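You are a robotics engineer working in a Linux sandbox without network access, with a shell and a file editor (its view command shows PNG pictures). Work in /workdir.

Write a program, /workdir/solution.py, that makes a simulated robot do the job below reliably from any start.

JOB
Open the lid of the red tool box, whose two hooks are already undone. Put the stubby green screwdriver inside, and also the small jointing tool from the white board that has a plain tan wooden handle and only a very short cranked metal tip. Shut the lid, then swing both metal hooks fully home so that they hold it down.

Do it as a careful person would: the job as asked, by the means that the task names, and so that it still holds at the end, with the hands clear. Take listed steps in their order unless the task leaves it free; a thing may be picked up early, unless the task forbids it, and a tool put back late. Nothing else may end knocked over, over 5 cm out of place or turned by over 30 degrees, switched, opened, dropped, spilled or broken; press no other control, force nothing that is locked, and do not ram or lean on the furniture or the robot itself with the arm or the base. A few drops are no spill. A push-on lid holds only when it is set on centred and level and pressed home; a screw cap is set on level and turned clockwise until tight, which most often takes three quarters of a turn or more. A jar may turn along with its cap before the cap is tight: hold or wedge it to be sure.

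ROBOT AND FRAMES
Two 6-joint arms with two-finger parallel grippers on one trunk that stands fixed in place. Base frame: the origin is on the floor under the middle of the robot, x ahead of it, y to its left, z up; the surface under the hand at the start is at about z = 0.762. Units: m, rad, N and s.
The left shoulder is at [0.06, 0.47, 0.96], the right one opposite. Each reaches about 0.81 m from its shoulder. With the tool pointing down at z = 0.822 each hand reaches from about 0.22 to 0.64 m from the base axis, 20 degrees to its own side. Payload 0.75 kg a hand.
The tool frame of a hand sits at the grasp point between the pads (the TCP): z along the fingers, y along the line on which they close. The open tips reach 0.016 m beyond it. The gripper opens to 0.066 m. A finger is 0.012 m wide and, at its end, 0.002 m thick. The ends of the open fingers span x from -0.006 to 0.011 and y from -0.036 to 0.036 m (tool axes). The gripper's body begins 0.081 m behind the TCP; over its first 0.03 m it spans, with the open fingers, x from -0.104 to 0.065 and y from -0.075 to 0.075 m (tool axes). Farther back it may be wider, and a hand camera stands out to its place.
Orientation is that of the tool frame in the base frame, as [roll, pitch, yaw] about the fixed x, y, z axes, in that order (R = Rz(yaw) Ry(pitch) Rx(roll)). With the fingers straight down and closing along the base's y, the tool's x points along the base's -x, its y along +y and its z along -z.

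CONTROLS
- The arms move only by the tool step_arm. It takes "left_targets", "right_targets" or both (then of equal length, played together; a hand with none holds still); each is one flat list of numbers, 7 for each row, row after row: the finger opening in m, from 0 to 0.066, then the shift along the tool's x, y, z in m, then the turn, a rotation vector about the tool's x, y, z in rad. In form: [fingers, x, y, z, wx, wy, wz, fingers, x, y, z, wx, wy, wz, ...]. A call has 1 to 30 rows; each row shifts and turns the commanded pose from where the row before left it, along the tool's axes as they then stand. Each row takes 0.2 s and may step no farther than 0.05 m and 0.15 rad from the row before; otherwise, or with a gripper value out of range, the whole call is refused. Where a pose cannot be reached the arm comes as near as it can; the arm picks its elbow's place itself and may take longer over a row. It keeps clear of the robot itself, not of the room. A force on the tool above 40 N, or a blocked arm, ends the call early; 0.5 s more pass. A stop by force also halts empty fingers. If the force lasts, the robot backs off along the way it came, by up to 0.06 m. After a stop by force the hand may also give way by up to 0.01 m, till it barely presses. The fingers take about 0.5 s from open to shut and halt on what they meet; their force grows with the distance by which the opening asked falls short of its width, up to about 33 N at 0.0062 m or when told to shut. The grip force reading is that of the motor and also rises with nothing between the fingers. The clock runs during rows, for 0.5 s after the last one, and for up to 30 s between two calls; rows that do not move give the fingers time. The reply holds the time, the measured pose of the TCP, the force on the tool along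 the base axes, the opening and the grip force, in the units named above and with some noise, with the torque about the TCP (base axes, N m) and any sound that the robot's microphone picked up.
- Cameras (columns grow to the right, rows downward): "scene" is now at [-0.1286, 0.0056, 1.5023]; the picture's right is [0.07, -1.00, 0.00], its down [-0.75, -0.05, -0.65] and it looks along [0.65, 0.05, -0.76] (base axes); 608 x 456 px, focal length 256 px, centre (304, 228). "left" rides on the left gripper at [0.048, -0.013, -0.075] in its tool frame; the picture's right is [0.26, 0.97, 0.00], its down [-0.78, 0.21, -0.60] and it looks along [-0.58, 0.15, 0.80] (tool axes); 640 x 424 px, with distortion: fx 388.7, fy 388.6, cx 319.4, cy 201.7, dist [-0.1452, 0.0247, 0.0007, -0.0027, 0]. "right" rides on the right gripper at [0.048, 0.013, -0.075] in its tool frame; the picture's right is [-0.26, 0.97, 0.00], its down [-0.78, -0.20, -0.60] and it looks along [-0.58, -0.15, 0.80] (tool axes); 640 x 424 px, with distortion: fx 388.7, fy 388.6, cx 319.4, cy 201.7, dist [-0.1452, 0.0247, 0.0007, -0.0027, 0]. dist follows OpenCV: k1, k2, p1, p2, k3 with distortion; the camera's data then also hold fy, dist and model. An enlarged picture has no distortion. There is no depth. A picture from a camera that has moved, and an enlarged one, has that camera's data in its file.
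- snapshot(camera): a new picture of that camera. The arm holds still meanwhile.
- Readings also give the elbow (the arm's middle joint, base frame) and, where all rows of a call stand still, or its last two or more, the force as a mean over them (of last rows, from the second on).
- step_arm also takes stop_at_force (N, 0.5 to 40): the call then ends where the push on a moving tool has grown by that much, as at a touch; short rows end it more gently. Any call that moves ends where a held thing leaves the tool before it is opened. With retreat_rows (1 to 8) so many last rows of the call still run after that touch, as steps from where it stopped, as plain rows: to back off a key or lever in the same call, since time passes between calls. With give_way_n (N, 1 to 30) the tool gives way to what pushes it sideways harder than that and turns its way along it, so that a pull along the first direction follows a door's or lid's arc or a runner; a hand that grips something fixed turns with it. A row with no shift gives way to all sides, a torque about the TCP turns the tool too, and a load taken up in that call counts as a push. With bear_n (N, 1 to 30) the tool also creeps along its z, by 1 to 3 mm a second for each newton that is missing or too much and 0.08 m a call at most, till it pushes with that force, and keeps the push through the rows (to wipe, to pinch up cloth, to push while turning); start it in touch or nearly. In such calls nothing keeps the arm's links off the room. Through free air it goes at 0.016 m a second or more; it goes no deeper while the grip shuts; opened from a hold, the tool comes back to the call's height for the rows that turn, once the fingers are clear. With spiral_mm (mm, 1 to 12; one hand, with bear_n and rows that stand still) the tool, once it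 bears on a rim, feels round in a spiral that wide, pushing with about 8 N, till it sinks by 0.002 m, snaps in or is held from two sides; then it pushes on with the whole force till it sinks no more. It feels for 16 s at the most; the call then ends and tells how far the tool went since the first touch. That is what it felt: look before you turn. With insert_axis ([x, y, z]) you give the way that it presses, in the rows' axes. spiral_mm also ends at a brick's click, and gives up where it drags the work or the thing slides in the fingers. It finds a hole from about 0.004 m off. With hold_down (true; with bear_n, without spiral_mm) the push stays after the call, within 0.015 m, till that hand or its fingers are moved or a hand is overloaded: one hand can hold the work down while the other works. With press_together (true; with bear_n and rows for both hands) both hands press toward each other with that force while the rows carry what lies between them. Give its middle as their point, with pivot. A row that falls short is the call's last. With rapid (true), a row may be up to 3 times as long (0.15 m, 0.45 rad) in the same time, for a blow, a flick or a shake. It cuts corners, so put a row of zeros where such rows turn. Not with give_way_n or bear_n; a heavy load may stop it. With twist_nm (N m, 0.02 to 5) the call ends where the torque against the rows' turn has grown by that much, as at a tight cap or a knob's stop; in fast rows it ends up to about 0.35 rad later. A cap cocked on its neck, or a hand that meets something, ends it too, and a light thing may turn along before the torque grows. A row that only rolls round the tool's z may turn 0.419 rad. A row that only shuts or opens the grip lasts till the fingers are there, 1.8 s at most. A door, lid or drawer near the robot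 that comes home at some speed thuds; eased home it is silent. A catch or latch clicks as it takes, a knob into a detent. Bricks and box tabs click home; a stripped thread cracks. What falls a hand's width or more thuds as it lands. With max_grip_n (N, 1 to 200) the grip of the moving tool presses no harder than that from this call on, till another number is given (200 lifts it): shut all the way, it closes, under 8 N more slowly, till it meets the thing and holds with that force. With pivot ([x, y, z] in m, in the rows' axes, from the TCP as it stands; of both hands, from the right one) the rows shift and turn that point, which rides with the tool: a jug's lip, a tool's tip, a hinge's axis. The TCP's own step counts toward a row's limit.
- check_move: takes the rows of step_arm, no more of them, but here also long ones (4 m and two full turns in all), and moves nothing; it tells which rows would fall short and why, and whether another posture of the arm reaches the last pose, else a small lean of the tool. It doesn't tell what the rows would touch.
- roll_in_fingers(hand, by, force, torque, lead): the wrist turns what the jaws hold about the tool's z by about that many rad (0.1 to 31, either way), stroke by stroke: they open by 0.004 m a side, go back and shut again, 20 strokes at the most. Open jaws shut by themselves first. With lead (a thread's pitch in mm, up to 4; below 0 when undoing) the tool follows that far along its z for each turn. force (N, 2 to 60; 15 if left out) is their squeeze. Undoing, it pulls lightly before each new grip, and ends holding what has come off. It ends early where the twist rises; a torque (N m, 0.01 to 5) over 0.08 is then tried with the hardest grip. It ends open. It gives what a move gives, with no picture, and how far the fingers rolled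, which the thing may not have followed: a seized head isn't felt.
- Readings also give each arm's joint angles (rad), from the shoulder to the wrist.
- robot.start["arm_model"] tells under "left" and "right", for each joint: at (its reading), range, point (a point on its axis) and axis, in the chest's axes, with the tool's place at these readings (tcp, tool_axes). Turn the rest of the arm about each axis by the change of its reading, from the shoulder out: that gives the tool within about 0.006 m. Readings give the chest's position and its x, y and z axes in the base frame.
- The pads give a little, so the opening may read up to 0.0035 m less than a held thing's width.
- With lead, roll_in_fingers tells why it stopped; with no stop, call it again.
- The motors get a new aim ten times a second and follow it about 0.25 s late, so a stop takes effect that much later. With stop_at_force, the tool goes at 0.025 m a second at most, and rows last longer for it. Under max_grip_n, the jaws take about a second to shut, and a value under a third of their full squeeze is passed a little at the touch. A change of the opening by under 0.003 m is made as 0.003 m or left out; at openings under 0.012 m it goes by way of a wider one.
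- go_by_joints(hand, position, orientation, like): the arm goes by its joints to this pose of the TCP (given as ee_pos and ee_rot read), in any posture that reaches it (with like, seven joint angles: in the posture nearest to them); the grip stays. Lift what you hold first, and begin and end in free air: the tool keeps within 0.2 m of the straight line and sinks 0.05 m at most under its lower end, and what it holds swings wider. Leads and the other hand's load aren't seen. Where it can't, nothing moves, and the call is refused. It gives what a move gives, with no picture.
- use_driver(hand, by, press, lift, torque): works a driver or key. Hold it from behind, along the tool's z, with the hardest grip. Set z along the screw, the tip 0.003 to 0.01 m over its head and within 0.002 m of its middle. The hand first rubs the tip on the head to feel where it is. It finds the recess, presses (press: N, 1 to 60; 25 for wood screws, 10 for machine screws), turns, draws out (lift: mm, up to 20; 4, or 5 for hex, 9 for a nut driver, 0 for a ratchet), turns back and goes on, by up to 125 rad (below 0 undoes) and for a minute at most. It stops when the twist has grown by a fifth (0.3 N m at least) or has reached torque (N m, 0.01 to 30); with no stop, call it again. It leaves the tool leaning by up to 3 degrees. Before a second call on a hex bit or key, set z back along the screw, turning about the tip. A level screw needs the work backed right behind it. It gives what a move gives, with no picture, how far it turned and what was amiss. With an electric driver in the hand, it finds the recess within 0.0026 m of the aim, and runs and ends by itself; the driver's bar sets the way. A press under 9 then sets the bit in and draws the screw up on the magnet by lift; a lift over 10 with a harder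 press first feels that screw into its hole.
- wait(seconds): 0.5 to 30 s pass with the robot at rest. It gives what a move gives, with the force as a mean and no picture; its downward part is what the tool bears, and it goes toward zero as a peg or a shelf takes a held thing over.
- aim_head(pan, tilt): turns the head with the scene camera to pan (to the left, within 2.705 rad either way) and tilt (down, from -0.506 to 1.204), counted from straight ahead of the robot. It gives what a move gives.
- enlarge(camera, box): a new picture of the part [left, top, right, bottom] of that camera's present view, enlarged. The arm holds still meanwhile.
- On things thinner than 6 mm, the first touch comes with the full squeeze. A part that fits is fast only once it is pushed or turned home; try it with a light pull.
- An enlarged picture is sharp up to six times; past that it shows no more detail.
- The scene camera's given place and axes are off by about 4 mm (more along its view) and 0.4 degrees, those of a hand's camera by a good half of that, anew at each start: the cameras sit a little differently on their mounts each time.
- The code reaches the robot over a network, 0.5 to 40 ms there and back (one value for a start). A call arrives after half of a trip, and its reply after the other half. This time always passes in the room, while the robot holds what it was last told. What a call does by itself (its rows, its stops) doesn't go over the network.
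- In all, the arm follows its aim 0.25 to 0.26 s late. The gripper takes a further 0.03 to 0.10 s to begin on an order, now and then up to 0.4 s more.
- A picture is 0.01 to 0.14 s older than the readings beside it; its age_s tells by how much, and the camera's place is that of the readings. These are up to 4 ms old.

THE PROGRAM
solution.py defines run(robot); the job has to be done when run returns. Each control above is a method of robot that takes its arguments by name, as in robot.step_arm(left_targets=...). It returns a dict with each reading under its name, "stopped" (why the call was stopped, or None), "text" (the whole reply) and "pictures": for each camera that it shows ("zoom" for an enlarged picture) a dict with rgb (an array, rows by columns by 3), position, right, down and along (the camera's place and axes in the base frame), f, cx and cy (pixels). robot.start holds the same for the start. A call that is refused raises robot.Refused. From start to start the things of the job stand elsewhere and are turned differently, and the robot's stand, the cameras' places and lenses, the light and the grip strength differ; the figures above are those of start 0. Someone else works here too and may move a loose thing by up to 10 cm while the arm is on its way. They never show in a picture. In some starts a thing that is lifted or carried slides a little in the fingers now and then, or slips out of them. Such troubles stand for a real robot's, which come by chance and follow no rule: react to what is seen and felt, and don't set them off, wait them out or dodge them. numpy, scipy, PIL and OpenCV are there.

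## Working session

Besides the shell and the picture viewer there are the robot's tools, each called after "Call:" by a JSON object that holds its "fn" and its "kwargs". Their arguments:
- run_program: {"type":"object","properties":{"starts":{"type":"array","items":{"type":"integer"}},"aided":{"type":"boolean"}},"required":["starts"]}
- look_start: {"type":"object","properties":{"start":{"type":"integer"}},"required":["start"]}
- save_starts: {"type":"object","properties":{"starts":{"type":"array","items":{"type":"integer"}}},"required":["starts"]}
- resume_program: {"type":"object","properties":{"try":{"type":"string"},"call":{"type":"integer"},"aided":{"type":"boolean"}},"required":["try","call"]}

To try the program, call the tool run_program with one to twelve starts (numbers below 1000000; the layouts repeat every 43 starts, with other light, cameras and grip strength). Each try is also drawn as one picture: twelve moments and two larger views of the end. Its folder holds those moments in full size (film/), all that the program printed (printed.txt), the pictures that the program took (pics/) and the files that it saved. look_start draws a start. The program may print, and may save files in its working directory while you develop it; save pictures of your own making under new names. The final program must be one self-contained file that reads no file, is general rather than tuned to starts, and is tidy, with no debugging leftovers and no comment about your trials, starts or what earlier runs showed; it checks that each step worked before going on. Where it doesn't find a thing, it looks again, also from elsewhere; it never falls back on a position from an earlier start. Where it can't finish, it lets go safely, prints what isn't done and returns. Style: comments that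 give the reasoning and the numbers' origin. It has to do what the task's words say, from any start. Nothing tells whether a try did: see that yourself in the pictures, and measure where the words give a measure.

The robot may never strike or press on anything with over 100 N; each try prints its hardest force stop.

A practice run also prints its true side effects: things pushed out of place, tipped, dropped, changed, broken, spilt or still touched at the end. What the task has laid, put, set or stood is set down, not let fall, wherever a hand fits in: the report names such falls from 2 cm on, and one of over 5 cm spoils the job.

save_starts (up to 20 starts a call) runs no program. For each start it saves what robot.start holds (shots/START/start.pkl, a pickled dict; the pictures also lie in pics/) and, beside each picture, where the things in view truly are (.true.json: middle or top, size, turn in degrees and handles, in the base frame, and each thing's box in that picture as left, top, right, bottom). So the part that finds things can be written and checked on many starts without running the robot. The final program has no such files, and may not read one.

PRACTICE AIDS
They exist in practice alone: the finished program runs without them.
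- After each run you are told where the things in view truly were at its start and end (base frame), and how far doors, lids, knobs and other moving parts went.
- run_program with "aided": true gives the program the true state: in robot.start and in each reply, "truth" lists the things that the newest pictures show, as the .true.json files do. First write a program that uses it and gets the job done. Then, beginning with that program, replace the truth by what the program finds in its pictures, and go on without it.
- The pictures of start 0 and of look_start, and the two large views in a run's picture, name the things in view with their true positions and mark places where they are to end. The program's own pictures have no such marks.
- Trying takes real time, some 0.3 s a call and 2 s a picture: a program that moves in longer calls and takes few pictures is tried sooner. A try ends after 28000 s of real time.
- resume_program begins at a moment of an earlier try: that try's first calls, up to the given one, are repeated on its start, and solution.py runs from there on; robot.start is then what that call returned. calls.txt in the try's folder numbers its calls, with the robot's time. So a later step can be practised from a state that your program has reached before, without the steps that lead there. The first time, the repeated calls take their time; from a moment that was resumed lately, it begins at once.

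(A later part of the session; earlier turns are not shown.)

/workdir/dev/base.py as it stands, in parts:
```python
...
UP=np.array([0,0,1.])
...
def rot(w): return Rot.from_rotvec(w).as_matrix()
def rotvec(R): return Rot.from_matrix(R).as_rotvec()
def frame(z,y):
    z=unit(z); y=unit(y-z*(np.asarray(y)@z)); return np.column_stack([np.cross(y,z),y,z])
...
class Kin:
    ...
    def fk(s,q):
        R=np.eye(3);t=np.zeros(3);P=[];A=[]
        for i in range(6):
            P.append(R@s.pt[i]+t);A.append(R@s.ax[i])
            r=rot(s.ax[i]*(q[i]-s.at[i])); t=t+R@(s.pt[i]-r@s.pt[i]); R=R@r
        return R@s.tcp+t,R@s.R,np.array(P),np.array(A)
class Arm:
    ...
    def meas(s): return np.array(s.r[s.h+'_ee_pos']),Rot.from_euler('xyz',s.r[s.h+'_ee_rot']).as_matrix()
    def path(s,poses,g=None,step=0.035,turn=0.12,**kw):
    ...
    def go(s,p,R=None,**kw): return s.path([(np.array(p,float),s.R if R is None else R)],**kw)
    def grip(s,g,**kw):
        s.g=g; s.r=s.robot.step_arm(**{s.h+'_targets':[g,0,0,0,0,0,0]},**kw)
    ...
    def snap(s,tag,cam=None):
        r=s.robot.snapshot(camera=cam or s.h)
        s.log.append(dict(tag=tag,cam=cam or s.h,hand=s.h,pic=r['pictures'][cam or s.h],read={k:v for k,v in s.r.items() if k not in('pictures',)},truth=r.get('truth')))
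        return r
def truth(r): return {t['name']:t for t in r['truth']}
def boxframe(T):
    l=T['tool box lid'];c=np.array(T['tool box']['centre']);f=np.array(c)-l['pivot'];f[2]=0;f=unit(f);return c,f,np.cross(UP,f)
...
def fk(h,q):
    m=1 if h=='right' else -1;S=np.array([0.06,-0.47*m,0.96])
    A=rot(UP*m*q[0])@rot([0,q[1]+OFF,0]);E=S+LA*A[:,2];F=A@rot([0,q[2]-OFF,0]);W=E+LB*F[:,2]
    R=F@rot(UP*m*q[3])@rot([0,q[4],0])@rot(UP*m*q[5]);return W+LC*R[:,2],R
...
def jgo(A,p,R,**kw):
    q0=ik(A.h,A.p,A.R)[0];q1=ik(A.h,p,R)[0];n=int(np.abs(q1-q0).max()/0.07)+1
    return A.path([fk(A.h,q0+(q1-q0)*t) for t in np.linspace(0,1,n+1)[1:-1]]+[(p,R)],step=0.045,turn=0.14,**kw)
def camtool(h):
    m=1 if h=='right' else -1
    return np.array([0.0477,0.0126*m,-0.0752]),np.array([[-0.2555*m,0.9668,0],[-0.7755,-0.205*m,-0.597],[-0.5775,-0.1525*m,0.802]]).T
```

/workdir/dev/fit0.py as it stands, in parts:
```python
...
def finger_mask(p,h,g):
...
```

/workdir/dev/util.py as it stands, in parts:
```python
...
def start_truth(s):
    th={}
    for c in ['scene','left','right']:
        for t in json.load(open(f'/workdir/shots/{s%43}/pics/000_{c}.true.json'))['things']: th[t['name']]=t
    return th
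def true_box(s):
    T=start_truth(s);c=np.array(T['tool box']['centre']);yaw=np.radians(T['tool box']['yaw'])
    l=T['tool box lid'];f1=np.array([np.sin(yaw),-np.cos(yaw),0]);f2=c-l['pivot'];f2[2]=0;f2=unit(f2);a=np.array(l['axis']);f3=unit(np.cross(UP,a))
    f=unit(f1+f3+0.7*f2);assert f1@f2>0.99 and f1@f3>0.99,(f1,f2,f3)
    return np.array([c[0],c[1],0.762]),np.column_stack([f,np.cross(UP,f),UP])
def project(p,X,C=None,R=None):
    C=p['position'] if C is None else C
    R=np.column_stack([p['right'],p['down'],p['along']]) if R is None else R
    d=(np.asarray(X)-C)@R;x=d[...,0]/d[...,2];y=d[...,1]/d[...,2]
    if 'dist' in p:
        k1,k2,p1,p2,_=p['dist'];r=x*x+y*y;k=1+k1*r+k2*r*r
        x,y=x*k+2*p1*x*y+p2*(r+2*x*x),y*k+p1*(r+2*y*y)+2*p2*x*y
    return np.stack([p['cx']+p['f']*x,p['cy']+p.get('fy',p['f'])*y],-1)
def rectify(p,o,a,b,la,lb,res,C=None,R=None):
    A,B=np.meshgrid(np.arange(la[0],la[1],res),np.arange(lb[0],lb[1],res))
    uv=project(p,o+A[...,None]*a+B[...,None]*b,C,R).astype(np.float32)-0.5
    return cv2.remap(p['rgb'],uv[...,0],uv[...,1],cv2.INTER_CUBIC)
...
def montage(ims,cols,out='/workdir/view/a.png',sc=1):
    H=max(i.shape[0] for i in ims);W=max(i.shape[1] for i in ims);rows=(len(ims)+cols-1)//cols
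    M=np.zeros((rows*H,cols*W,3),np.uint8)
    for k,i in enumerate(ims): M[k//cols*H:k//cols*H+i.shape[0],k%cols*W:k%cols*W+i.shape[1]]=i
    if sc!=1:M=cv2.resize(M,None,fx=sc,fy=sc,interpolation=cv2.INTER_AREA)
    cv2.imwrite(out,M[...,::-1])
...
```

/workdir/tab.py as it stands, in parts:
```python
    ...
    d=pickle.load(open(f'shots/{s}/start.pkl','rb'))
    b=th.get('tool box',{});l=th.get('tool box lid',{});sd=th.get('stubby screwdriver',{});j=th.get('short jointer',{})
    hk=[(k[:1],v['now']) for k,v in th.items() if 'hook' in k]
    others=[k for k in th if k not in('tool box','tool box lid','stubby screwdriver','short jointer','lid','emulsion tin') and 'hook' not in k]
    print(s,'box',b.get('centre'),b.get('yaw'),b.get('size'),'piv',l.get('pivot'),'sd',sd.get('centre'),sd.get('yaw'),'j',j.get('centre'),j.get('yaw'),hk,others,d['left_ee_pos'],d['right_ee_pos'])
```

View /workdir/view/a.png

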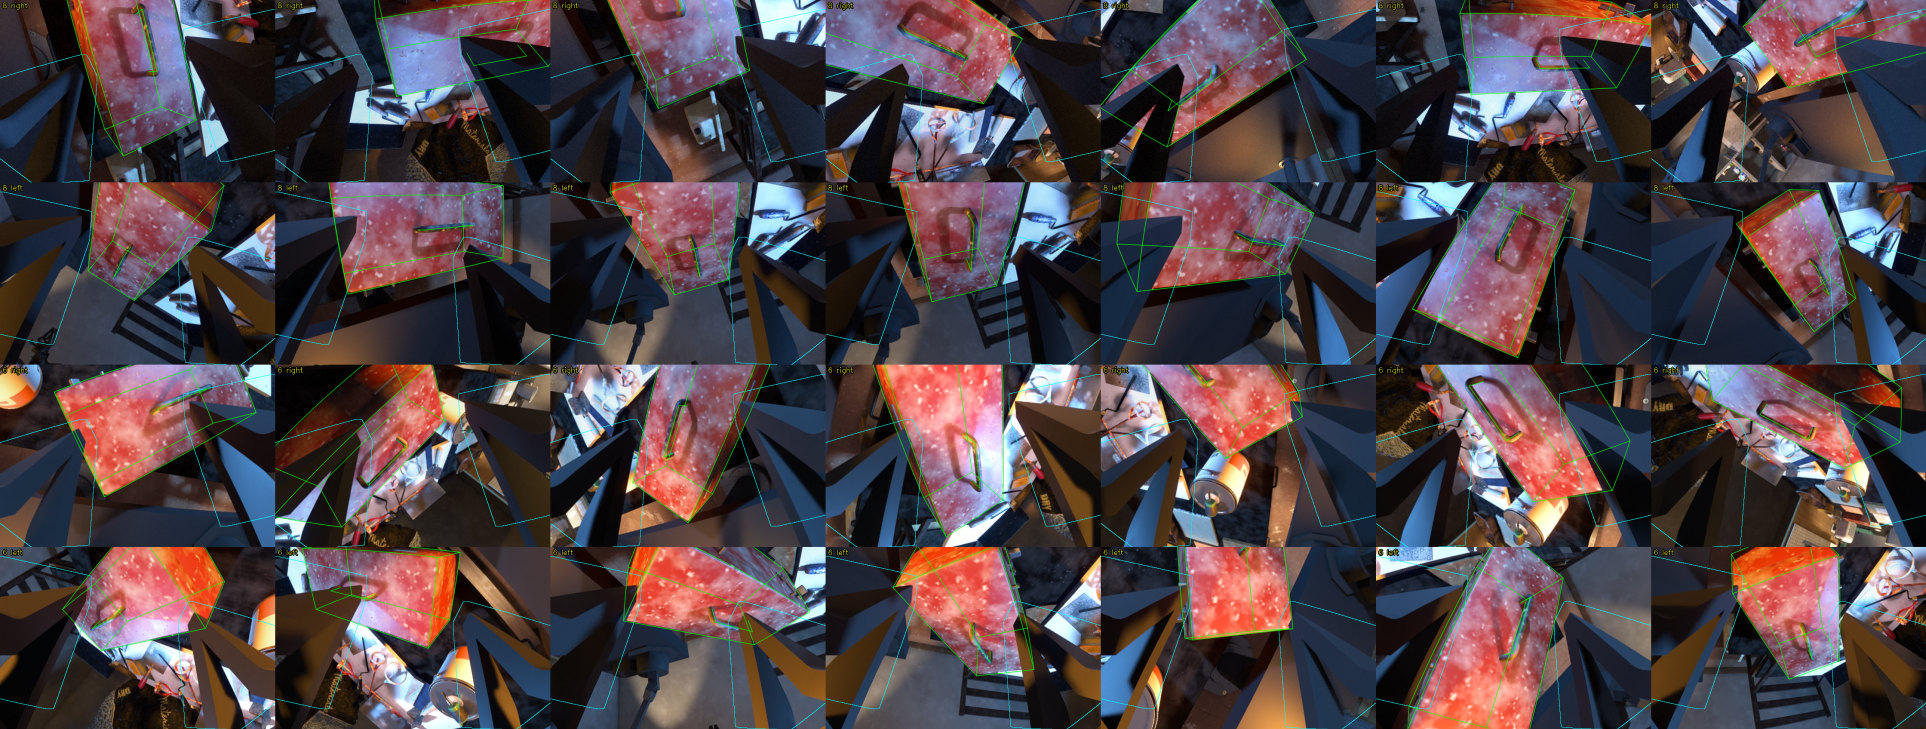

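```bash
cd /workdir/dev; cat > err1.py <<'E'
from fit0 import *
def jac(h,q):
    p0,R0=fk(h,q);J=[]
    for k in range(6):
        p,R=fk(h,q+np.eye(6)[k]*1e-6);J.append(np.r_[p-p0,rotvec(R@R0.T)]/1e-6)
    return np.array(J).T
out=pickle.load(open('err.pkl','rb'))
for s in(8,6,9,13):
    for h in('right','left'):
        E=[e for e in out if e[0]==s and e[1]==h and e[7]>0.6*e[8]]
        sig=np.r_[[.04]*6,[.002]*3,[.004]*3,[.0005]*3]
        A=np.diag(1/sig**2);b=np.zeros(15);rows=[]
        for e in E:
            _,_,q,tcp,R,dl,cov,*_=e
            M=np.zeros((6,15));M[:,:6]=jac(h,q);M[:3,6:9]=R;M[3:,9:12]=R;M[:3,12:15]=np.eye(3)
            W=np.linalg.inv(cov+np.diag([.001]*3+[.003]*3)**2);A+=M.T@W@M;b+=M.T@W@dl;rows.append((M,dl,W))
        x=np.linalg.solve(A,b);res=np.array([dl-M@x for M,dl,W in rows])
        print(s,h,'dq',np.degrees(x[:6]).round(1),'cam',(x[6:9]*1000).round(1),'res mm',(res[:,:3].std(0)*1000).round(1),'deg',np.degrees(res[:,3:].std(0)).round(2),'chi2',np.mean([r@W@r for r,(M,dl,W) in zip(res,rows)]).round(1))
log=pickle.load(open('../runs/008_start6/log.pkl','rb'));ims=[]
for e in (log[4],log[12]):
    p=e['pic'];h=e['hand'];cp,cR=camtool(h);im=(255*(p['rgb']/255.)**0.6).astype(np.uint8)
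    for s in(-1,1):
        for x in(-0.006,0,0.011):
            for z in(0.016,0):
                u,v=project(p,np.array([x,s*0.033,z]),cp,cR);cv2.circle(im,(int(u),int(v)),2,(0,255,0) if z else (255,255,0),-1)
    im[cv2.morphologyEx(finger_mask(p,h,0.066),cv2.MORPH_GRADIENT,np.ones((2,2)))>0]=(0,255,255)
    ims.append(im)
montage(ims,2)
E
python3 err1.py
```

```text
8 right dq [-0.5  0.1 -0.6  1.   1.3  0.6] cam [-1.8  2.   2.5] res mm [1.3 1.4 1.6] deg [0.34 0.23 0.14] chi2 3.0
8 left dq [-0.1 -0.1 -0.   0.7 -0.2 -0. ] cam [-1.9 -0.1  2.2] res mm [1.3 1.1 0.6] deg [0.17 0.27 0.16] chi2 1.5
6 right dq [ 1.  -0.4  0.7 -1.4 -2.4 -1.1] cam [-0.5  1.3 -0.6] res mm [0.5 0.9 1.5] deg [0.15 0.13 0.24] chi2 2.8
6 left dq [-0.8 -0.3  0.4  2.5  0.  -0.8] cam [ 0.3 -0.7 -0.9] res mm [1.4 1.1 1. ] deg [0.12 0.37 0.11] chi2 2.1
9 right dq [ 0.7  0.2 -0.  -1.4 -0.8 -0.1] cam [-1.4  0.9 -1. ] res mm [2.2 2.2 2.4] deg [0.21 0.44 0.18] chi2 4.2
9 left dq [-1.4  0.3 -0.9  2.9  1.9  1.2] cam [0.  1.3 1. ] res mm [1.7 1.3 0.7] deg [0.26 0.4  0.28] chi2 1.6
13 right dq [-0.5 -0.1  0.3  1.7 -0.8 -0.7] cam [ 1.2  1.7 -1.8] res mm [2.  0.8 1.6] deg [0.18 0.32 0.1 ] chi2 4.0
13 left dq [-0.2 -0.4  0.6  1.1 -0.3  3. ] cam [ 0.2 -0.7 -2.7] res mm [2.4 1.8 3. ] deg [0.35 0.39 0.2 ] chi2 7.5
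```

View /workdir/view/a.png

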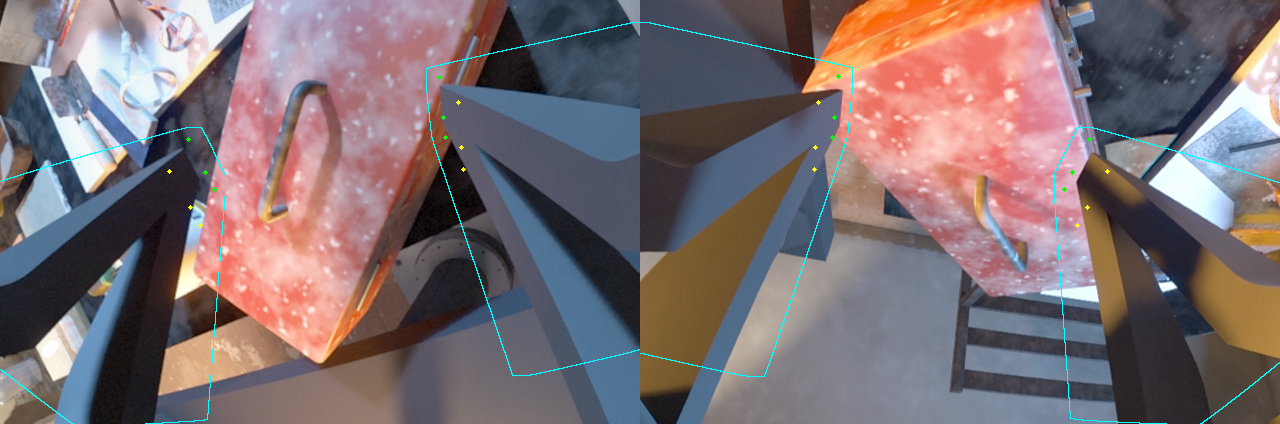

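```bash
cd /workdir/dev; python3 - <<'E'
from util import *
ims=[]
for s,z in((16,0.833),(6,0.762),(0,0.762),(21,0.762)):
    d=pickle.load(open(f'../shots/{s}/start.pkl','rb'));p=d['pictures']['scene']
    y0=start_truth(s)['emulsion tin']['centre']
    im=rectify(p,np.array([0,0,z]),np.array([0,-1.,0]),np.array([-1.,0,0]),(-0.8,1.5),(-1.3,0.0),0.0025)
    im=(255*(im/255.)**0.6).astype(np.uint8)
    for k in range(-8,15,2):
        x=int((k*0.1+0.8)/0.0025);cv2.line(im,(x,0),(x,12),(0,255,0),1);cv2.putText(im,'%.1f'%(-k*0.1),(x-12,24),0,0.4,(0,255,0))
    for k in range(0,13,1):
        y=int((1.3-k*0.1)/0.0025);cv2.line(im,(0,y),(12,y),(0,255,0),1);cv2.putText(im,'%.1f'%(k*0.1),(14,y+4),0,0.4,(0,255,0))
    cv2.putText(im,f'{s} z={z} tin{y0}',(300,500),0,0.6,(255,255,0));ims.append(im)
montage(ims,2)
E
```

```text
Traceback (most recent call last):
  File "<stdin>", line 5, in <module>
KeyError: 'emulsion tin'
```

View /workdir/view/a.png

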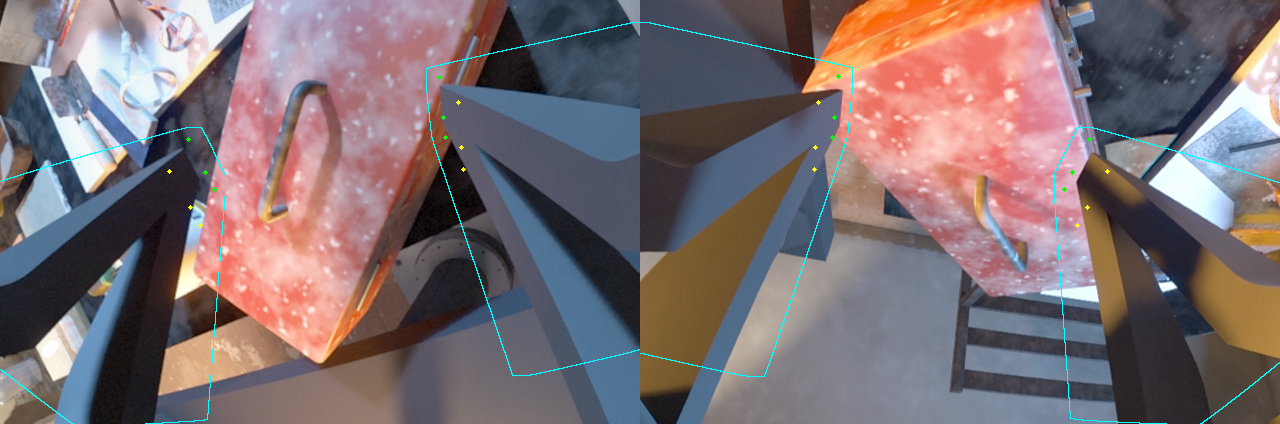

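```bash
cd /workdir/dev; python3 - <<'E'
from util import *
ims=[]
for s,z in((16,0.833),(6,0.762),(0,0.762),(21,0.762)):
    d=pickle.load(open(f'../shots/{s}/start.pkl','rb'));p=d['pictures']['scene']
    y0=start_truth(s)['stubby screwdriver']['centre']
    im=rectify(p,np.array([0,0,z]),np.array([0,-1.,0]),np.array([-1.,0,0]),(-0.8,1.5),(-1.3,0.0),0.0025)
    im=(255*(im/255.)**0.6).astype(np.uint8)
    for k in range(-8,15,2):
        x=int((k*0.1+0.8)/0.0025);cv2.line(im,(x,0),(x,12),(0,255,0),1);cv2.putText(im,'%.1f'%(-k*0.1),(x-12,24),0,0.4,(0,255,0))
    for k in range(0,13,1):
        y=int((1.3-k*0.1)/0.0025);cv2.line(im,(0,y),(12,y),(0,255,0),1);cv2.putText(im,'%.1f'%(k*0.1),(14,y+4),0,0.4,(0,255,0))
    cv2.putText(im,f'{s} z={z} sd{y0}',(300,500),0,0.6,(255,255,0));ims.append(im)
montage(ims,2)
E
```

```text
(no output)
```

View /workdir/view/a.png

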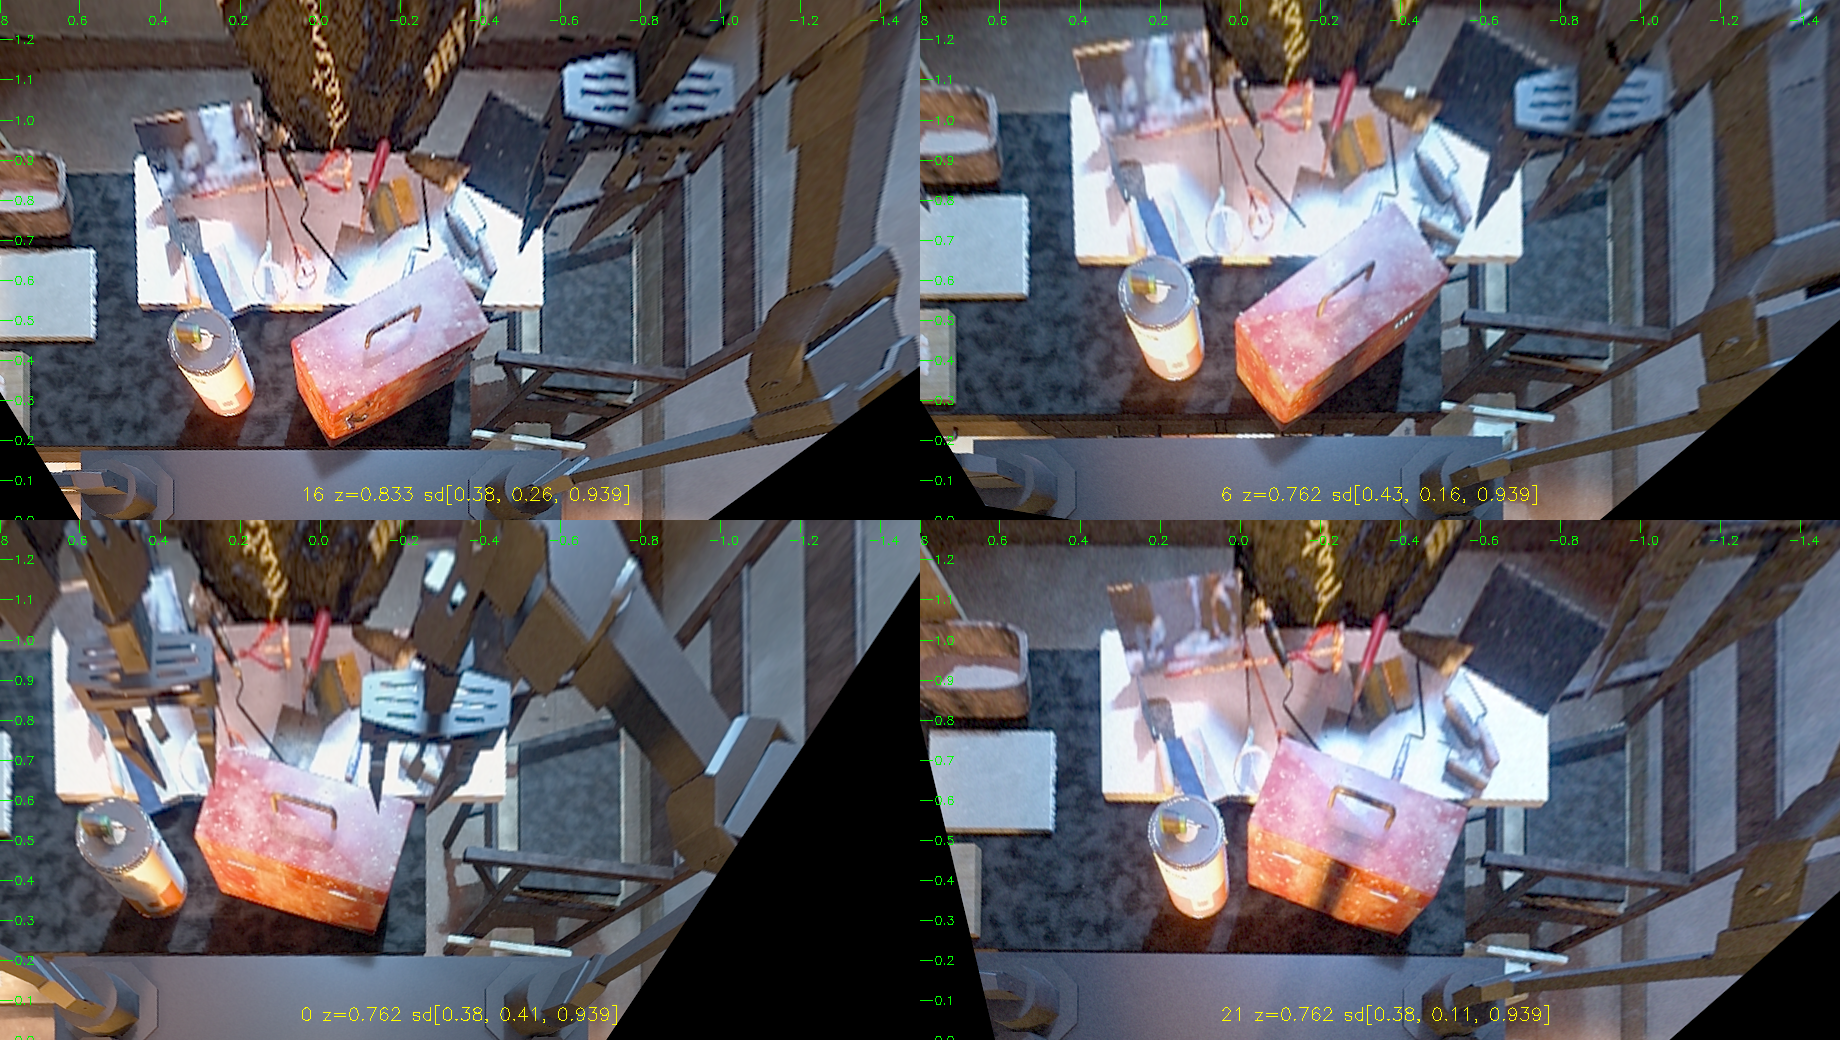

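```bash
mkdir -p /workdir/src; cd /workdir/src; cat > a_geom.py <<'E'
import itertools

import cv2
import numpy as np
from scipy.ndimage import maximum_filter1d
from scipy.spatial.transform import Rotation

# ---------------------------------------------------------------- measures (m, rad)
TABLE = 0.762                      # height of the bench top, as given
# The tool box in its own frame: origin under its middle, x toward the hooks, y along the
# hinge, z up.  Measured on enlarged pictures.
HALF_W, HALF_L = 0.095, 0.2
RIM, LID_TOP, WALL = 0.12, 0.162, 0.003
HINGE = np.array([-0.097, 0, RIM])
LID_OPEN = np.radians(105)         # the lid rests on its stop here
BAR_Z, BAR_HALF, BAR_R = 0.194, 0.06, 0.006            # the lid's handle
HOOK_Y, HOOK_Z = 0.11, 0.092       # the hooks' pivots; a hook stands upright when home
PIN_Z = 0.139
TIN_R, TIN_TOP = 0.074, 0.923      # the paint tin
BOARD_TOP = 0.778                  # the white board

# The arm's links, from the lengths between the axes in the robot's arm model.
UPPER, FORE, HAND, CRANK = 0.3058, 0.3, 0.2, 0.1959
OPEN = 0.066
X, Y, Z = np.eye(3)
LEFT, RIGHT = -1, 1                # the arms mirror each other, so a side is also a sign
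NAME = {LEFT: "left", RIGHT: "right"}


class Trouble(Exception):
    """A step that can't be finished."""


# ---------------------------------------------------------------- poses: 4x4, also in stacks
def unit(v):
    v = np.asarray(v, float)
    return v / np.linalg.norm(v, axis=-1, keepdims=True)


def shift(p):
    p = np.asarray(p, float)
    T = np.zeros(p.shape[:-1] + (4, 4)) + np.eye(4)
    T[..., :3, 3] = p
    return T


def turn(axis, angle):
    """Rotation about the x, y or z axis (0, 1, 2)."""
    angle = np.asarray(angle, float)
    T = np.zeros(angle.shape + (4, 4)) + np.eye(4)
    i, j = (axis + 1) % 3, (axis + 2) % 3
    T[..., i, i] = T[..., j, j] = np.cos(angle)
    T[..., j, i] = np.sin(angle)
    T[..., i, j] = -np.sin(angle)
    return T


def slide(axis, length):
    return shift(np.asarray(length, float)[..., None] * np.eye(3)[axis])


def nudge(v):
    """Pose from a shift and a rotation vector."""
    T = shift(v[:3])
    T[:3, :3] = Rotation.from_rotvec(v[3:]).as_matrix()
    return T


def twist(T):
    """Shift and rotation vector of a pose."""
    return np.r_[T[:3, 3], Rotation.from_matrix(T[:3, :3]).as_rotvec()]


def inv(T):
    return np.linalg.inv(T)


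def place(T, points):
    """Points (n, 3) of a frame, carried by its pose or stack of poses."""
    return np.asarray(points, float) @ np.swapaxes(T[..., :3, :3], -1, -2) + T[..., None, :3, 3]


def grid(*axes):
    """All combinations of the values, one array for each axis."""
    return [a.ravel() for a in np.meshgrid(*axes, indexing="ij")]


def degrees(first, last, step):
    return np.radians(np.arange(first, last + step / 2, step))


def lid_pose(angle):
    """Carries what belongs to the shut lid to this opening angle, in the box frame."""
    return shift(HINGE) @ turn(1, -np.asarray(angle)) @ shift(-HINGE)


def hook_pose(end, angle):
    """Frame of the hook at the box's +y or -y end: z along its arm, x out of the face."""
    return shift([HALF_W, end * HOOK_Y, HOOK_Z]) @ turn(0, -end * np.asarray(angle))


# ---------------------------------------------------------------- the arms' kinematics
def shoulder(side):
    return np.array([0.06, -0.47 * side, 0.96])


def links(side, q):
    """Poses of the elbow, the wrist and the tool for joint angles (..., 6)."""
    q = np.moveaxis(np.asarray(q, float), -1, 0)
    elbow = shift(shoulder(side)) @ turn(2, side * q[0]) @ turn(1, q[1] + CRANK) @ slide(2, UPPER)
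    wrist = elbow @ turn(1, q[2] - CRANK) @ slide(2, FORE)
    tool = wrist @ turn(2, side * q[3]) @ turn(1, q[4]) @ turn(2, side * q[5]) @ slide(2, HAND)
    return elbow, wrist, tool


def tool_pose(side, q):
    return links(side, q)[2]


def joints(side, T):
    """Joint angles (elbow up, wrist bent forward) for tool poses, and the reach to spare.

    The reach to spare is in metres; what the joints have left to their limits is counted
    in at 0.05 m a radian.  Below zero a pose is not used: a stretched arm reads its own
    friction as a large force, and a straight wrist turns wildly.
    """
    v = T[..., :3, 3] - HAND * T[..., :3, 2] - shoulder(side)
    far = np.linalg.norm(v, axis=-1)
    d = np.clip(far, 0.05, UPPER + FORE - 1e-6)
    heading = np.arctan2(v[..., 1], v[..., 0])
    lean = (np.arctan2(np.hypot(v[..., 0], v[..., 1]), v[..., 2])
            - np.arccos((UPPER ** 2 + d ** 2 - FORE ** 2) / (2 * UPPER * d)))
    bend = np.arccos((d ** 2 - UPPER ** 2 - FORE ** 2) / (2 * UPPER * FORE))
    M = turn(1, -lean - bend) @ turn(2, -heading) @ T
    q = np.stack([side * heading, lean - CRANK, bend + CRANK,
                  side * np.arctan2(M[..., 1, 2], M[..., 0, 2]),
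                  np.arccos(np.clip(M[..., 2, 2], -1, 1)),
                  side * np.arctan2(M[..., 2, 1], -M[..., 2, 0])], -1)
    room = np.minimum(q - [-1.5, -1.3, -1, -2.3, 0.2, -2.93], [2.3, 1.17, 2.7, 2.3, 2.1, 2.93] - q)
    return q, np.minimum(0.597 - far, 0.05 * room.min(-1))


# ---------------------------------------------------------------- keeping clear
def finger_size(z):
    """Thickness and x span of a finger at tool z: a pyramid, as the pictures show it."""
    back = np.minimum(0.016 - z, 0.058)
    return 0.002 + 0.46 * back, -0.003 - 0.32 * back, 0.009 + 0.36 * back


def hand_balls(opening):
    """The gripper as balls (x, y, z, radius), the body's with 4 mm to spare."""
    balls = []
    for z in (0.015, 0.009, 0.001, -0.009, -0.021, -0.035, -0.05, -0.068):
        thick, x0, x1 = finger_size(z)
        r = thick / 2
        balls += [(x, s * (opening / 2 + r), z, r)
                  for x in np.linspace(x0 + 0.8 * r, x1 - 0.8 * r, 3) for s in (-1, 1)]
    balls += [(x, y, -0.097, 0.021)                                   # the rail
              for x in (-0.026, 0, 0.026) for y in np.linspace(-0.064, 0.064, 7)]
    balls += [(0.05, y, -0.08, 0.02) for y in (-0.012, 0.012)]        # the hand camera
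    balls += [(x, y, z, 0.022)                                        # the bracket opposite
              for x, z in ((-0.05, -0.115), (-0.07, -0.115), (-0.092, -0.1))
              for y in (-0.01, 0.01)]
    balls += [(0, 0, z, 0.043) for z in (-0.14, -0.17, -0.2)]         # the wrist
    return np.array(balls)


def arm_balls(side, q, opening, load=None):
    """Centres (..., n, 3) and radii (n) of balls that cover an arm and what it holds."""
    elbow, wrist, tool = links(side, q)
    hand = hand_balls(opening) if load is None else np.r_[hand_balls(opening), load]
    along = np.outer(np.linspace(0, -0.26, 7), Z)
    centres = [place(tool, hand[:, :3]), place(wrist, along), place(elbow, along[:5])]
    return (np.concatenate(centres, -2),
            np.r_[hand[:, 3], [0.047] * 7, 0.068, [0.055] * 4])


def block(T, low, high):
    """A solid cuboid between two corners in the frame T."""
    low, high = np.asarray(low, float), np.asarray(high, float)
    return inv(T @ shift((low + high) / 2)), np.abs(high - low) / 2


def tray(T, z0, z1, plate):
    """Four walls of the box's outline from z0 to z1 and a plate at the height given."""
    w, l = HALF_W, HALF_L
    return ([block(T, (s * w, -l, z0), (s * (w - WALL), l, z1)) for s in (-1, 1)]
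            + [block(T, (-w, s * l, z0), (w, s * (l - WALL), z1)) for s in (-1, 1)]
            + [block(T, (-w, -l, plate), (w, l, plate + WALL))])


def box_solids(box, angle, handle=True, hooks=True):
    lid = box @ lid_pose(angle)
    solids = tray(box, 0, RIM, 0) + tray(lid, RIM, LID_TOP, LID_TOP - WALL)
    if handle:
        solids.append(block(lid, (-BAR_R, -BAR_HALF - BAR_R, LID_TOP),
                            (BAR_R, BAR_HALF + BAR_R, BAR_Z + BAR_R)))
    if hooks:
        solids += [block(box, (HALF_W, s * 0.095, 0.075), (HALF_W + 0.026, s * 0.175, RIM + 0.02))
                   for s in (-1, 1)]
    return solids


def room_solids(tin):
    """The bench, the robot's own deck, and the tin as an eight-sided pillar."""
    solids = [block(np.eye(4), (0, -2, 0), (2, 2, TABLE)),
              block(np.eye(4), (-1, -0.6, 0), (0.185, 0.6, 0.84))]
    if tin is not None:
        solids += [block(shift([*tin, 0]) @ turn(2, a), (-TIN_R - 0.004, -0.033, 0),
                         (TIN_R + 0.004, 0.033, TIN_TOP)) for a in degrees(0, 135, 45)]
    return solids


def clearance(centres, radii, solids):
    """The narrowest gap between each set of balls and the solids; below zero they meet."""
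    gap = np.full(centres.shape[:-2], 1.0)
    for into, half in solids:
        d = np.abs(centres @ into[:3, :3].T + into[:3, 3]) - half
        outside = np.linalg.norm(np.maximum(d, 0), axis=-1)
        gap = np.minimum(gap, (outside + np.minimum(d.max(-1), 0) - radii).min(-1))
    return gap


def rate(side, paths, openings, scenes, load=None, enough=0.012):
    """Room that each of many tool paths (n, steps, 4, 4) has, in reach and from solids.

    openings and scenes hold the finger opening and the solids for each step.
    """
    q, spare = joints(side, paths)
    room = np.minimum(0.5 * spare.min(1), enough)
    room[np.abs(np.diff(q, axis=1)).max((1, 2), initial=0) > 1.2] = -1
    for step, (opening, solids) in enumerate(zip(openings, scenes)):
        alive = np.flatnonzero(room > 0)
        if len(alive):
            balls = arm_balls(side, q[alive, step], opening, load)
            room[alive] = np.minimum(room[alive], clearance(*balls, solids))
    return room
E
cd ../dev; cat > feas.py <<'E'
import sys,time;sys.path.insert(0,'../src')
from a_geom import *
from util import true_box,start_truth
def boxT(s):
    c,B=true_box(s);T=shift(c);T[:3,:3]=B;return T
DOWN=turn(1,np.pi)
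def handle(box,room,side,end):
    b,a0,a1,flip,y=grid(degrees(-50,50,10),degrees(-40,40,10),degrees(-30,50,10),[0,np.pi],[-0.025,0,0.025])
    t=np.linspace(0,1,7);th=t*end;a=a0[:,None]+(a1-a0)[:,None]*t
    P=box@lid_pose(th)@shift([0,0,BAR_Z])@slide(1,y)[:,None]@turn(1,a)@turn(0,b)[:,None]@DOWN@turn(2,flip+np.pi/2)[:,None]@slide(2,0.002)
    P=np.concatenate([P[:,:1]@slide(2,-0.07),P,P[:,-1:]@slide(2,-0.07)],1);th=np.r_[0,th,end]
    r=rate(side,P,[0.04,0.04]+[0.012]*5+[0.04,0.04],[room+box_solids(box,x,handle=False) for x in th])
    sc=r-0.002*np.abs(a1-a0)-0.001*(a0**2+a1**2+b**2);i=np.argmax(sc)
    return 'r%5.1f b%3.0f a%3.0f %3.0f f%d'%(r[i]*1000,*np.degrees([b[i],a0[i],a1[i]]),flip[i]>0) if r[i]>0 else '-'*22
def fork(box,room,side,t0):
    b,p0,p1,flip,y=grid(degrees(-50,50,10),degrees(-10,30,10),degrees(10,55,15),[0,np.pi],[-0.16,-0.13,-0.08,0.08,0.13,0.16])
    t=np.linspace(0,1,7);th=t0+t*(LID_OPEN-t0);a=p0[:,None]+(p1-p0)[:,None]*t
    P=box@lid_pose(th)@shift([HALF_W,0,(RIM+LID_TOP)/2])@slide(1,y)[:,None]@turn(1,a+np.pi/2)@turn(0,b)[:,None]@DOWN@turn(2,flip+np.pi/2)[:,None]@slide(2,0.02)
    P=np.concatenate([P[:,:1]@slide(2,-0.07),P,P[:,-1:]@slide(2,-0.07)],1);th=np.r_[t0,th,LID_OPEN]
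    r=rate(side,P,[0.066]*9,[room+box_solids(box,x) for x in th])
    sc=r-0.001*(p0**2+p1**2+b**2);i=np.argmax(sc)
    return 'r%5.1f b%3.0f p%3.0f %3.0f f%d y%5.2f'%(r[i]*1000,*np.degrees([b[i],p0[i],p1[i]]),flip[i]>0,y[i]) if r[i]>0 else '-'*29
def hook(box,room,side,end):
    be,ga,flip=grid(degrees(-40,70,10),degrees(-10,50,5),[0,np.pi]);al=degrees(0,50,25)[::-1]
    C=place(hook_pose(end,al),[[0.019,end*0.016,0.058]])[:,0];g=0.05
    R=turn(0,-end*be)@turn(1,ga)@DOWN
    P=box@shift(C)@R[:,None]@shift([0,-end*g/2,-0.008])@turn(2,flip)[:,None]@slide(0,-0.003)
    P=np.concatenate([P[:,:1]@slide(2,-0.06),P],1)
    r=rate(side,P,[g]*4,[room+box_solids(box,0,hooks=False)]*4)
    sc=np.minimum(r,0.008)-0.004*(be-0.6)**2;i=np.argmax(sc)
    return 'r%4.1f b%3.0f g%3.0f f%d'%(r[i]*1000,*np.degrees([be[i],ga[i]]),flip[i]>0) if r[i]>0 else '-'*17
if __name__=='__main__':
  for s in range(43):
    box=boxT(s);room=room_solids(start_truth(s)['stubby screwdriver']['centre'][:2]);A=box[0,0]<0
    o=[handle(box,room,sd,np.radians(25) if A else LID_OPEN) for sd in(LEFT,RIGHT)]
    if A:o+=[fork(box,room,sd,np.radians(25)) for sd in(LEFT,RIGHT)]
    else:
        e=1;o+=[hook(box,room,sd,en) for en in(e,-e) for sd in(LEFT,RIGHT)]
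    print('%2d'%s,'A' if A else 'B',' | '.join(o),flush=True)
E
time python3 feas.py
```

```text
 0 B r  9.3 b  0 a-10  10 f0 | r  9.0 b 40 a 10  10 f1 | ----------------- | ----------------- | ----------------- | r 9.9 b 30 g 25 f0
 1 B r  8.5 b-30 a-10  10 f0 | r  7.5 b  0 a 10  20 f1 | r 4.7 b 60 g 20 f0 | ----------------- | ----------------- | r 8.3 b 30 g 25 f0
 2 A r 11.1 b 50 a  0   0 f1 | r  7.6 b-40 a 20  30 f1 | r  7.7 b  0 p  0  55 f1 y-0.13 | r  5.5 b-20 p  0  55 f0 y 0.16
 3 A r  7.2 b 50 a 10  20 f1 | r 12.0 b-40 a 10  10 f1 | r  7.0 b 30 p  0  40 f1 y-0.16 | r  7.8 b 20 p  0  40 f0 y 0.13
 4 B r  3.8 b-20 a-30  20 f0 | r  8.5 b 30 a 10  10 f1 | ----------------- | r 4.2 b-40 g 20 f1 | ----------------- | r 9.9 b 30 g 25 f0
 5 A r  8.2 b 50 a 10  10 f1 | r 11.9 b-20 a  0   0 f0 | r  5.7 b 10 p  0  55 f1 y-0.16 | r 11.8 b-10 p  0  25 f0 y 0.16
 6 B ---------------------- | r  2.5 b 50 a  0   0 f0 | r 1.8 b 30 g 10 f1 | ----------------- | ----------------- | -----------------
 7 A r  7.0 b 50 a 20  20 f1 | r 12.0 b-40 a  0   0 f0 | r  7.0 b 20 p  0  55 f1 y-0.16 | r 11.8 b  0 p  0  40 f0 y 0.08
 8 A r 10.0 b 50 a  0  10 f1 | r 12.0 b-40 a  0   0 f0 | r  7.0 b 10 p  0  55 f1 y-0.16 | r 10.1 b-10 p  0  40 f0 y 0.08
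 9 A r 10.0 b 50 a 10  10 f1 | r 12.0 b-30 a  0   0 f1 | r  7.0 b 10 p  0  55 f1 y-0.16 | r 11.8 b  0 p  0  40 f0 y 0.08
10 B r  9.6 b 40 a-20  20 f0 | r  1.4 b 50 a 40  40 f1 | ----------------- | ----------------- | ----------------- | r 9.6 b 30 g 20 f1
11 A r 12.0 b 30 a  0   0 f0 | r  7.6 b-40 a 20  30 f1 | r 11.8 b  0 p  0  40 f1 y-0.16 | r  3.8 b-10 p  0  55 f0 y 0.16
12 A ---------------------- | r 11.9 b-20 a  0   0 f0 | ----------------------------- | r 11.8 b-10 p  0  25 f0 y 0.13
13 B r  5.8 b-20 a-20  10 f0 | r  9.2 b 10 a  0  10 f1 | ----------------- | ----------------- | ----------------- | r 7.7 b 50 g 20 f0
14 A r 12.0 b 40 a  0   0 f0 | r 12.0 b-30 a  0   0 f1 | r 12.0 b 10 p 20  40 f1 y-0.16 | r 11.8 b 10 p  0  40 f0 y 0.13
15 B r  9.0 b-40 a 10  10 f0 | r 10.0 b  0 a-10  10 f1 | r 8.1 b 40 g 25 f0 | ----------------- | ----------------- | -----------------
16 A r  8.3 b 50 a 10  10 f1 | r  9.9 b-40 a 20  20 f1 | r 11.8 b 30 p  0  10 f1 y-0.16 | r  7.3 b-30 p  0  55 f1 y 0.16
17 A r  7.2 b 50 a 20  20 f1 | r 12.0 b-30 a  0   0 f1 | r  5.4 b 20 p  0  55 f1 y-0.16 | r 11.8 b-10 p  0  40 f0 y 0.08
18 A r 10.0 b 50 a 10  10 f1 | r 10.0 b-50 a  0   0 f0 | r  7.0 b 10 p  0  55 f1 y-0.16 | r  7.7 b  0 p  0  55 f0 y 0.16
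19 A r  5.7 b 50 a 20  20 f1 | r 12.0 b-30 a  0   0 f1 | r  4.1 b 20 p  0  55 f1 y-0.16 | r 11.8 b  0 p  0  40 f0 y 0.08
20 B r  7.3 b-40 a-10  10 f0 | r  9.4 b-10 a-10  10 f1 | ----------------- | ----------------- | ----------------- | -----------------
21 B ---------------------- | r  8.5 b 30 a 10  10 f1 | ----------------- | r 3.5 b-30 g 20 f1 | ----------------- | r 9.9 b 30 g 25 f0
22 A r  7.5 b 40 a 30  30 f0 | r 11.9 b-20 a  0   0 f0 | r  5.5 b 40 p-10  55 f0 y-0.16 | r 11.8 b-10 p  0  25 f0 y 0.13
23 B r  3.8 b-20 a-30  20 f0 | r  8.5 b 30 a 10  10 f1 | ----------------- | r 4.4 b-30 g 20 f1 | ----------------- | r 9.9 b 30 g 25 f0
24 A r 11.6 b 40 a  0   0 f1 | r  9.9 b-40 a 20  20 f1 | r 11.8 b 30 p  0  25 f1 y-0.16 | r  6.6 b-40 p-10  55 f1 y 0.16
25 B r  2.6 b-30 a-40  20 f0 | r  8.9 b 10 a 10  10 f1 | ----------------- | ----------------- | ----------------- | r 7.8 b 40 g 20 f0
26 A r  7.6 b 40 a 20  30 f0 | r 12.0 b-40 a 10  10 f1 | r  5.4 b 20 p  0  55 f1 y-0.16 | r  7.8 b 10 p  0  55 f0 y 0.16
27 A r 10.0 b 50 a-10  10 f1 | r 11.7 b-40 a 10  10 f1 | r  9.6 b 30 p  0  40 f1 y-0.16 | r  7.8 b 10 p  0  55 f0 y 0.08
28 A r  9.2 b 50 a 10  10 f1 | r 12.0 b-30 a  0   0 f1 | r  7.0 b 10 p  0  55 f1 y-0.16 | r 11.8 b  0 p  0  40 f0 y 0.13
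29 B r  8.5 b-30 a 10  10 f0 | r  9.2 b 10 a  0  10 f1 | r 7.7 b 50 g 20 f0 | ----------------- | ----------------- | r 2.6 b 60 g 15 f0
30 A r 12.0 b 40 a  0   0 f0 | r 12.0 b-30 a  0   0 f1 | r 12.0 b 10 p 20  40 f1 y-0.16 | r 12.0 b  0 p 20  40 f0 y 0.08
31 A r 12.0 b 40 a 10  10 f0 | r 10.7 b-50 a  0   0 f0 | r  7.8 b-10 p  0  55 f1 y-0.16 | r 10.5 b-20 p  0  40 f0 y 0.16
32 A r 11.9 b 30 a  0   0 f1 | r 12.0 b-40 a 10  10 f1 | r 12.0 b 20 p 20  25 f1 y-0.16 | r  7.8 b 10 p  0  55 f0 y 0.08
33 A r 11.9 b 30 a  0   0 f1 | r 10.0 b-50 a 10  10 f0 | r 11.8 b 20 p 10  10 f1 y-0.16 | r  7.2 b 10 p  0  55 f0 y 0.08
34 B r  6.2 b-40 a 20  20 f0 | r  7.1 b-20 a-10  10 f1 | r 7.6 b 20 g 20 f1 | ----------------- | ----------------- | -----------------
35 B r  8.7 b-40 a 10  10 f0 | r 10.0 b  0 a-10  10 f1 | r 7.6 b 50 g 20 f0 | ----------------- | ----------------- | -----------------
36 B r  7.5 b 10 a-10  10 f0 | r  9.0 b 40 a 10  10 f1 | r 1.8 b 70 g 10 f1 | ----------------- | ----------------- | r 9.9 b 30 g 25 f0
37 A r 11.3 b 40 a 10  10 f0 | r 11.9 b-30 a  0   0 f0 | r  7.8 b-10 p  0  55 f1 y-0.16 | r 11.8 b-10 p  0  25 f0 y 0.16
38 A r 10.8 b 50 a  0   0 f1 | r 12.0 b-40 a  0   0 f0 | r 11.1 b 20 p  0  40 f1 y-0.16 | r  9.8 b-10 p  0  40 f0 y 0.08
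39 B r  4.3 b-50 a 30  30 f0 | r  8.0 b-30 a-10  20 f1 | r 7.7 b 50 g 20 f0 | ----------------- | ----------------- | -----------------
40 B r  5.8 b-20 a-20  10 f0 | r  8.5 b 20 a 10  10 f1 | ----------------- | ----------------- | ----------------- | r 9.1 b 30 g 25 f0
41 A r 11.9 b 30 a  0   0 f1 | r 10.0 b-50 a 10  10 f0 | r 11.8 b  0 p  0  40 f1 y-0.16 | r  6.6 b-10 p  0  55 f0 y 0.16
42 A r 10.1 b 50 a  0   0 f1 | r 12.0 b-30 a  0   0 f1 | r  7.7 b  0 p  0  55 f1 y-0.16 | r 11.8 b  0 p  0  40 f0 y 0.08
real	1m21.855s
user	1m21.006s
sys	0m0.817s
```

```bash
cd /workdir/dev; cat > e3.py <<'E'
def run(robot):
    log=[];T=truth(robot.start);c,f,u=boxframe(T)
    L=Arm(robot,'left',log);Rr=Arm(robot,'right',log)
    jgo(L,np.array([0.25,0.55,1.15]),D);A=Rr
    S=np.array([0.06,-0.47,0.96]);v=unit([1,0.15,0.26])
    for d in(0.56,0.585,0.595,0.602,0.59,0.57):
        jgo(A,S+v*d-UP*0.2,D) if d==0.56 else A.go(S+v*d-UP*0.2,D,step=0.005)
        p,R=A.meas();print(d,((p-A.p)*1000).round(1),A.r['right_force'],A.r['stopped'])
    A.go(A.p+UP*0.15-np.array([0.15,0,0]))
    H=np.array(T['tool box lid']['handles'][0]);side=-u*np.sign(u[1])
    z0=-(UP*np.cos(0.4)+side*np.sin(0.4));R0=frame(z0,f)
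    if R0[:,0]@side<0: R0=R0@np.diag([-1,-1,1])
    G=H+z0*0.004
    jgo(A,G+UP*0.12,R0);A.go(G,step=0.015);A.go(A.p+G-A.meas()[0]);A.grip(0.0)
    def rep(t):
        r=robot.snapshot(camera='scene');T=truth(r);b=T['tool box'];print(t,b['centre'],b['yaw'],b['tilt'],T['tool box lid']['now'],A.r['right_force'],A.r['right_torque'],A.r['right_grip_width'],((A.meas()[0]-A.p)*1000).round(1))
    rep('grip')
    A.go(A.p+[-0.035,0,0],step=0.005);rep('pull35')
    A.go(A.p,rot(UP*0.3)@A.R,turn=0.03);rep('turn17')
    A.go(A.p+[0.035,0,0],rot(-UP*0.3)@A.R,step=0.004);rep('back')
    A.go(A.p+[-0.035,0,0],rot(UP*0.3)@A.R,step=0.004);rep('both')
    A.grip(0.05);A.go(A.p+UP*0.08);rep('end')
E
cat base.py e3.py > ../solution.py
```

```text
(no output)
```

Call:
{"fn": "run_program", "kwargs": {"starts": [25], "aided": true}}

```text
start 25: the program ran to its end; ended at 32 s after 24 calls; force stops 0; side effects: none; picture: runs/009_start25/film.png
truly, at the start (base frame, m): tool box lid middle [0.445, -0.15, 0.915], turned to -0.0 degrees (shut 0.0, open 105.0); stubby screwdriver middle [0.38, 0.21, 0.939], turned -90.0 degrees; tool box middle [0.445, -0.15, 0.822], turned 80.0 degrees; short jointer middle [0.674, -0.433, 0.792], turned 67.0 degrees; left tool box hook middle [0.522, -0.309, 0.87], turned to 50.1 degrees (shut 0.0, open 80.0); lid middle [0.38, 0.21, 0.921], turned -90.0 degrees; emulsion tin middle [0.38, 0.21, 0.84], turned -90.0 degrees
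truly, at the end (base frame, m): tool box lid middle [0.421, -0.149, 0.915], turned to -0.0 degrees (shut 0.0, open 105.0); stubby screwdriver middle [0.38, 0.21, 0.939], turned -90.0 degrees; tool box middle [0.42, -0.149, 0.822], turned 89.0 degrees; short jointer middle [0.674, -0.433, 0.792], turned 67.0 degrees; lid middle [0.38, 0.21, 0.921], turned -90.0 degrees; bucket trowel middle [0.772, -0.154, 0.816], turned 161.0 degrees; emulsion tin middle [0.38, 0.21, 0.84], turned -90.0 degrees
truly, parts that move: tool box lid turns from 0 (shut) to 105 (open) degrees: -0 at the start, -0 to -0 on the way, -0 at the end; left tool box hook turns from 0 (shut) to 80 (open) degrees: 50.1 at the start, 50.1 to 50.5 on the way, 50.5 at the end
0.56 [-2.8  0.5  1.1] [-24.5, -3.9, -2.1] None
0.585 [-1.7  0.5  1.4] [-31.4, -5.4, -4.7] None
0.595 [-1.5  0.6  0. ] [-32.9, -5.0, -5.3] None
0.602 [0.9 0.6 1.1] [-26.7, -3.6, -2.8] None
0.59 [ -0.7   0.5 -20.9] [37.7, 6.2, 1.3] None
0.57 [ -1.2   0.4 -19.2] [32.2, 5.0, -1.0] None
grip [0.446, -0.15, 0.822] 80.0 0 -0.0 [6.5, 4.2, 10.4] [-0.28, 0.37, 0.12] 0.0086 [ 1.4 -0.8  4. ]
pull35 [0.423, -0.152, 0.822] 79.0 0 -0.0 [23.0, 8.8, 8.0] [-0.06, 0.53, 0.14] 0.0085 [12.5 -3.5  3.3]
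turn17 [0.412, -0.151, 0.822] 82.0 0 -0.0 [-16.0, -9.4, 0.1] [-0.02, -0.42, -1.32] 0.0127 [ 1.8 -2.5  2.1]
back [0.438, -0.148, 0.822] 84.0 0 -0.0 [-14.1, -6.3, 3.1] [-0.26, 0.33, 0.35] 0.0082 [-6.6  1.3  1.8]
both [0.421, -0.149, 0.822] 89.0 0 -0.0 [14.6, 9.7, 5.2] [0.16, -0.31, -1.14] 0.0094 [10.3 -0.3  1. ]
end [0.42, -0.149, 0.822] 89.0 0 -0.0 [0.0, -0.3, -9.2] [0.31, -0.32, -0.14] 0.0494 [  1.4  -1.1 -17. ]
```

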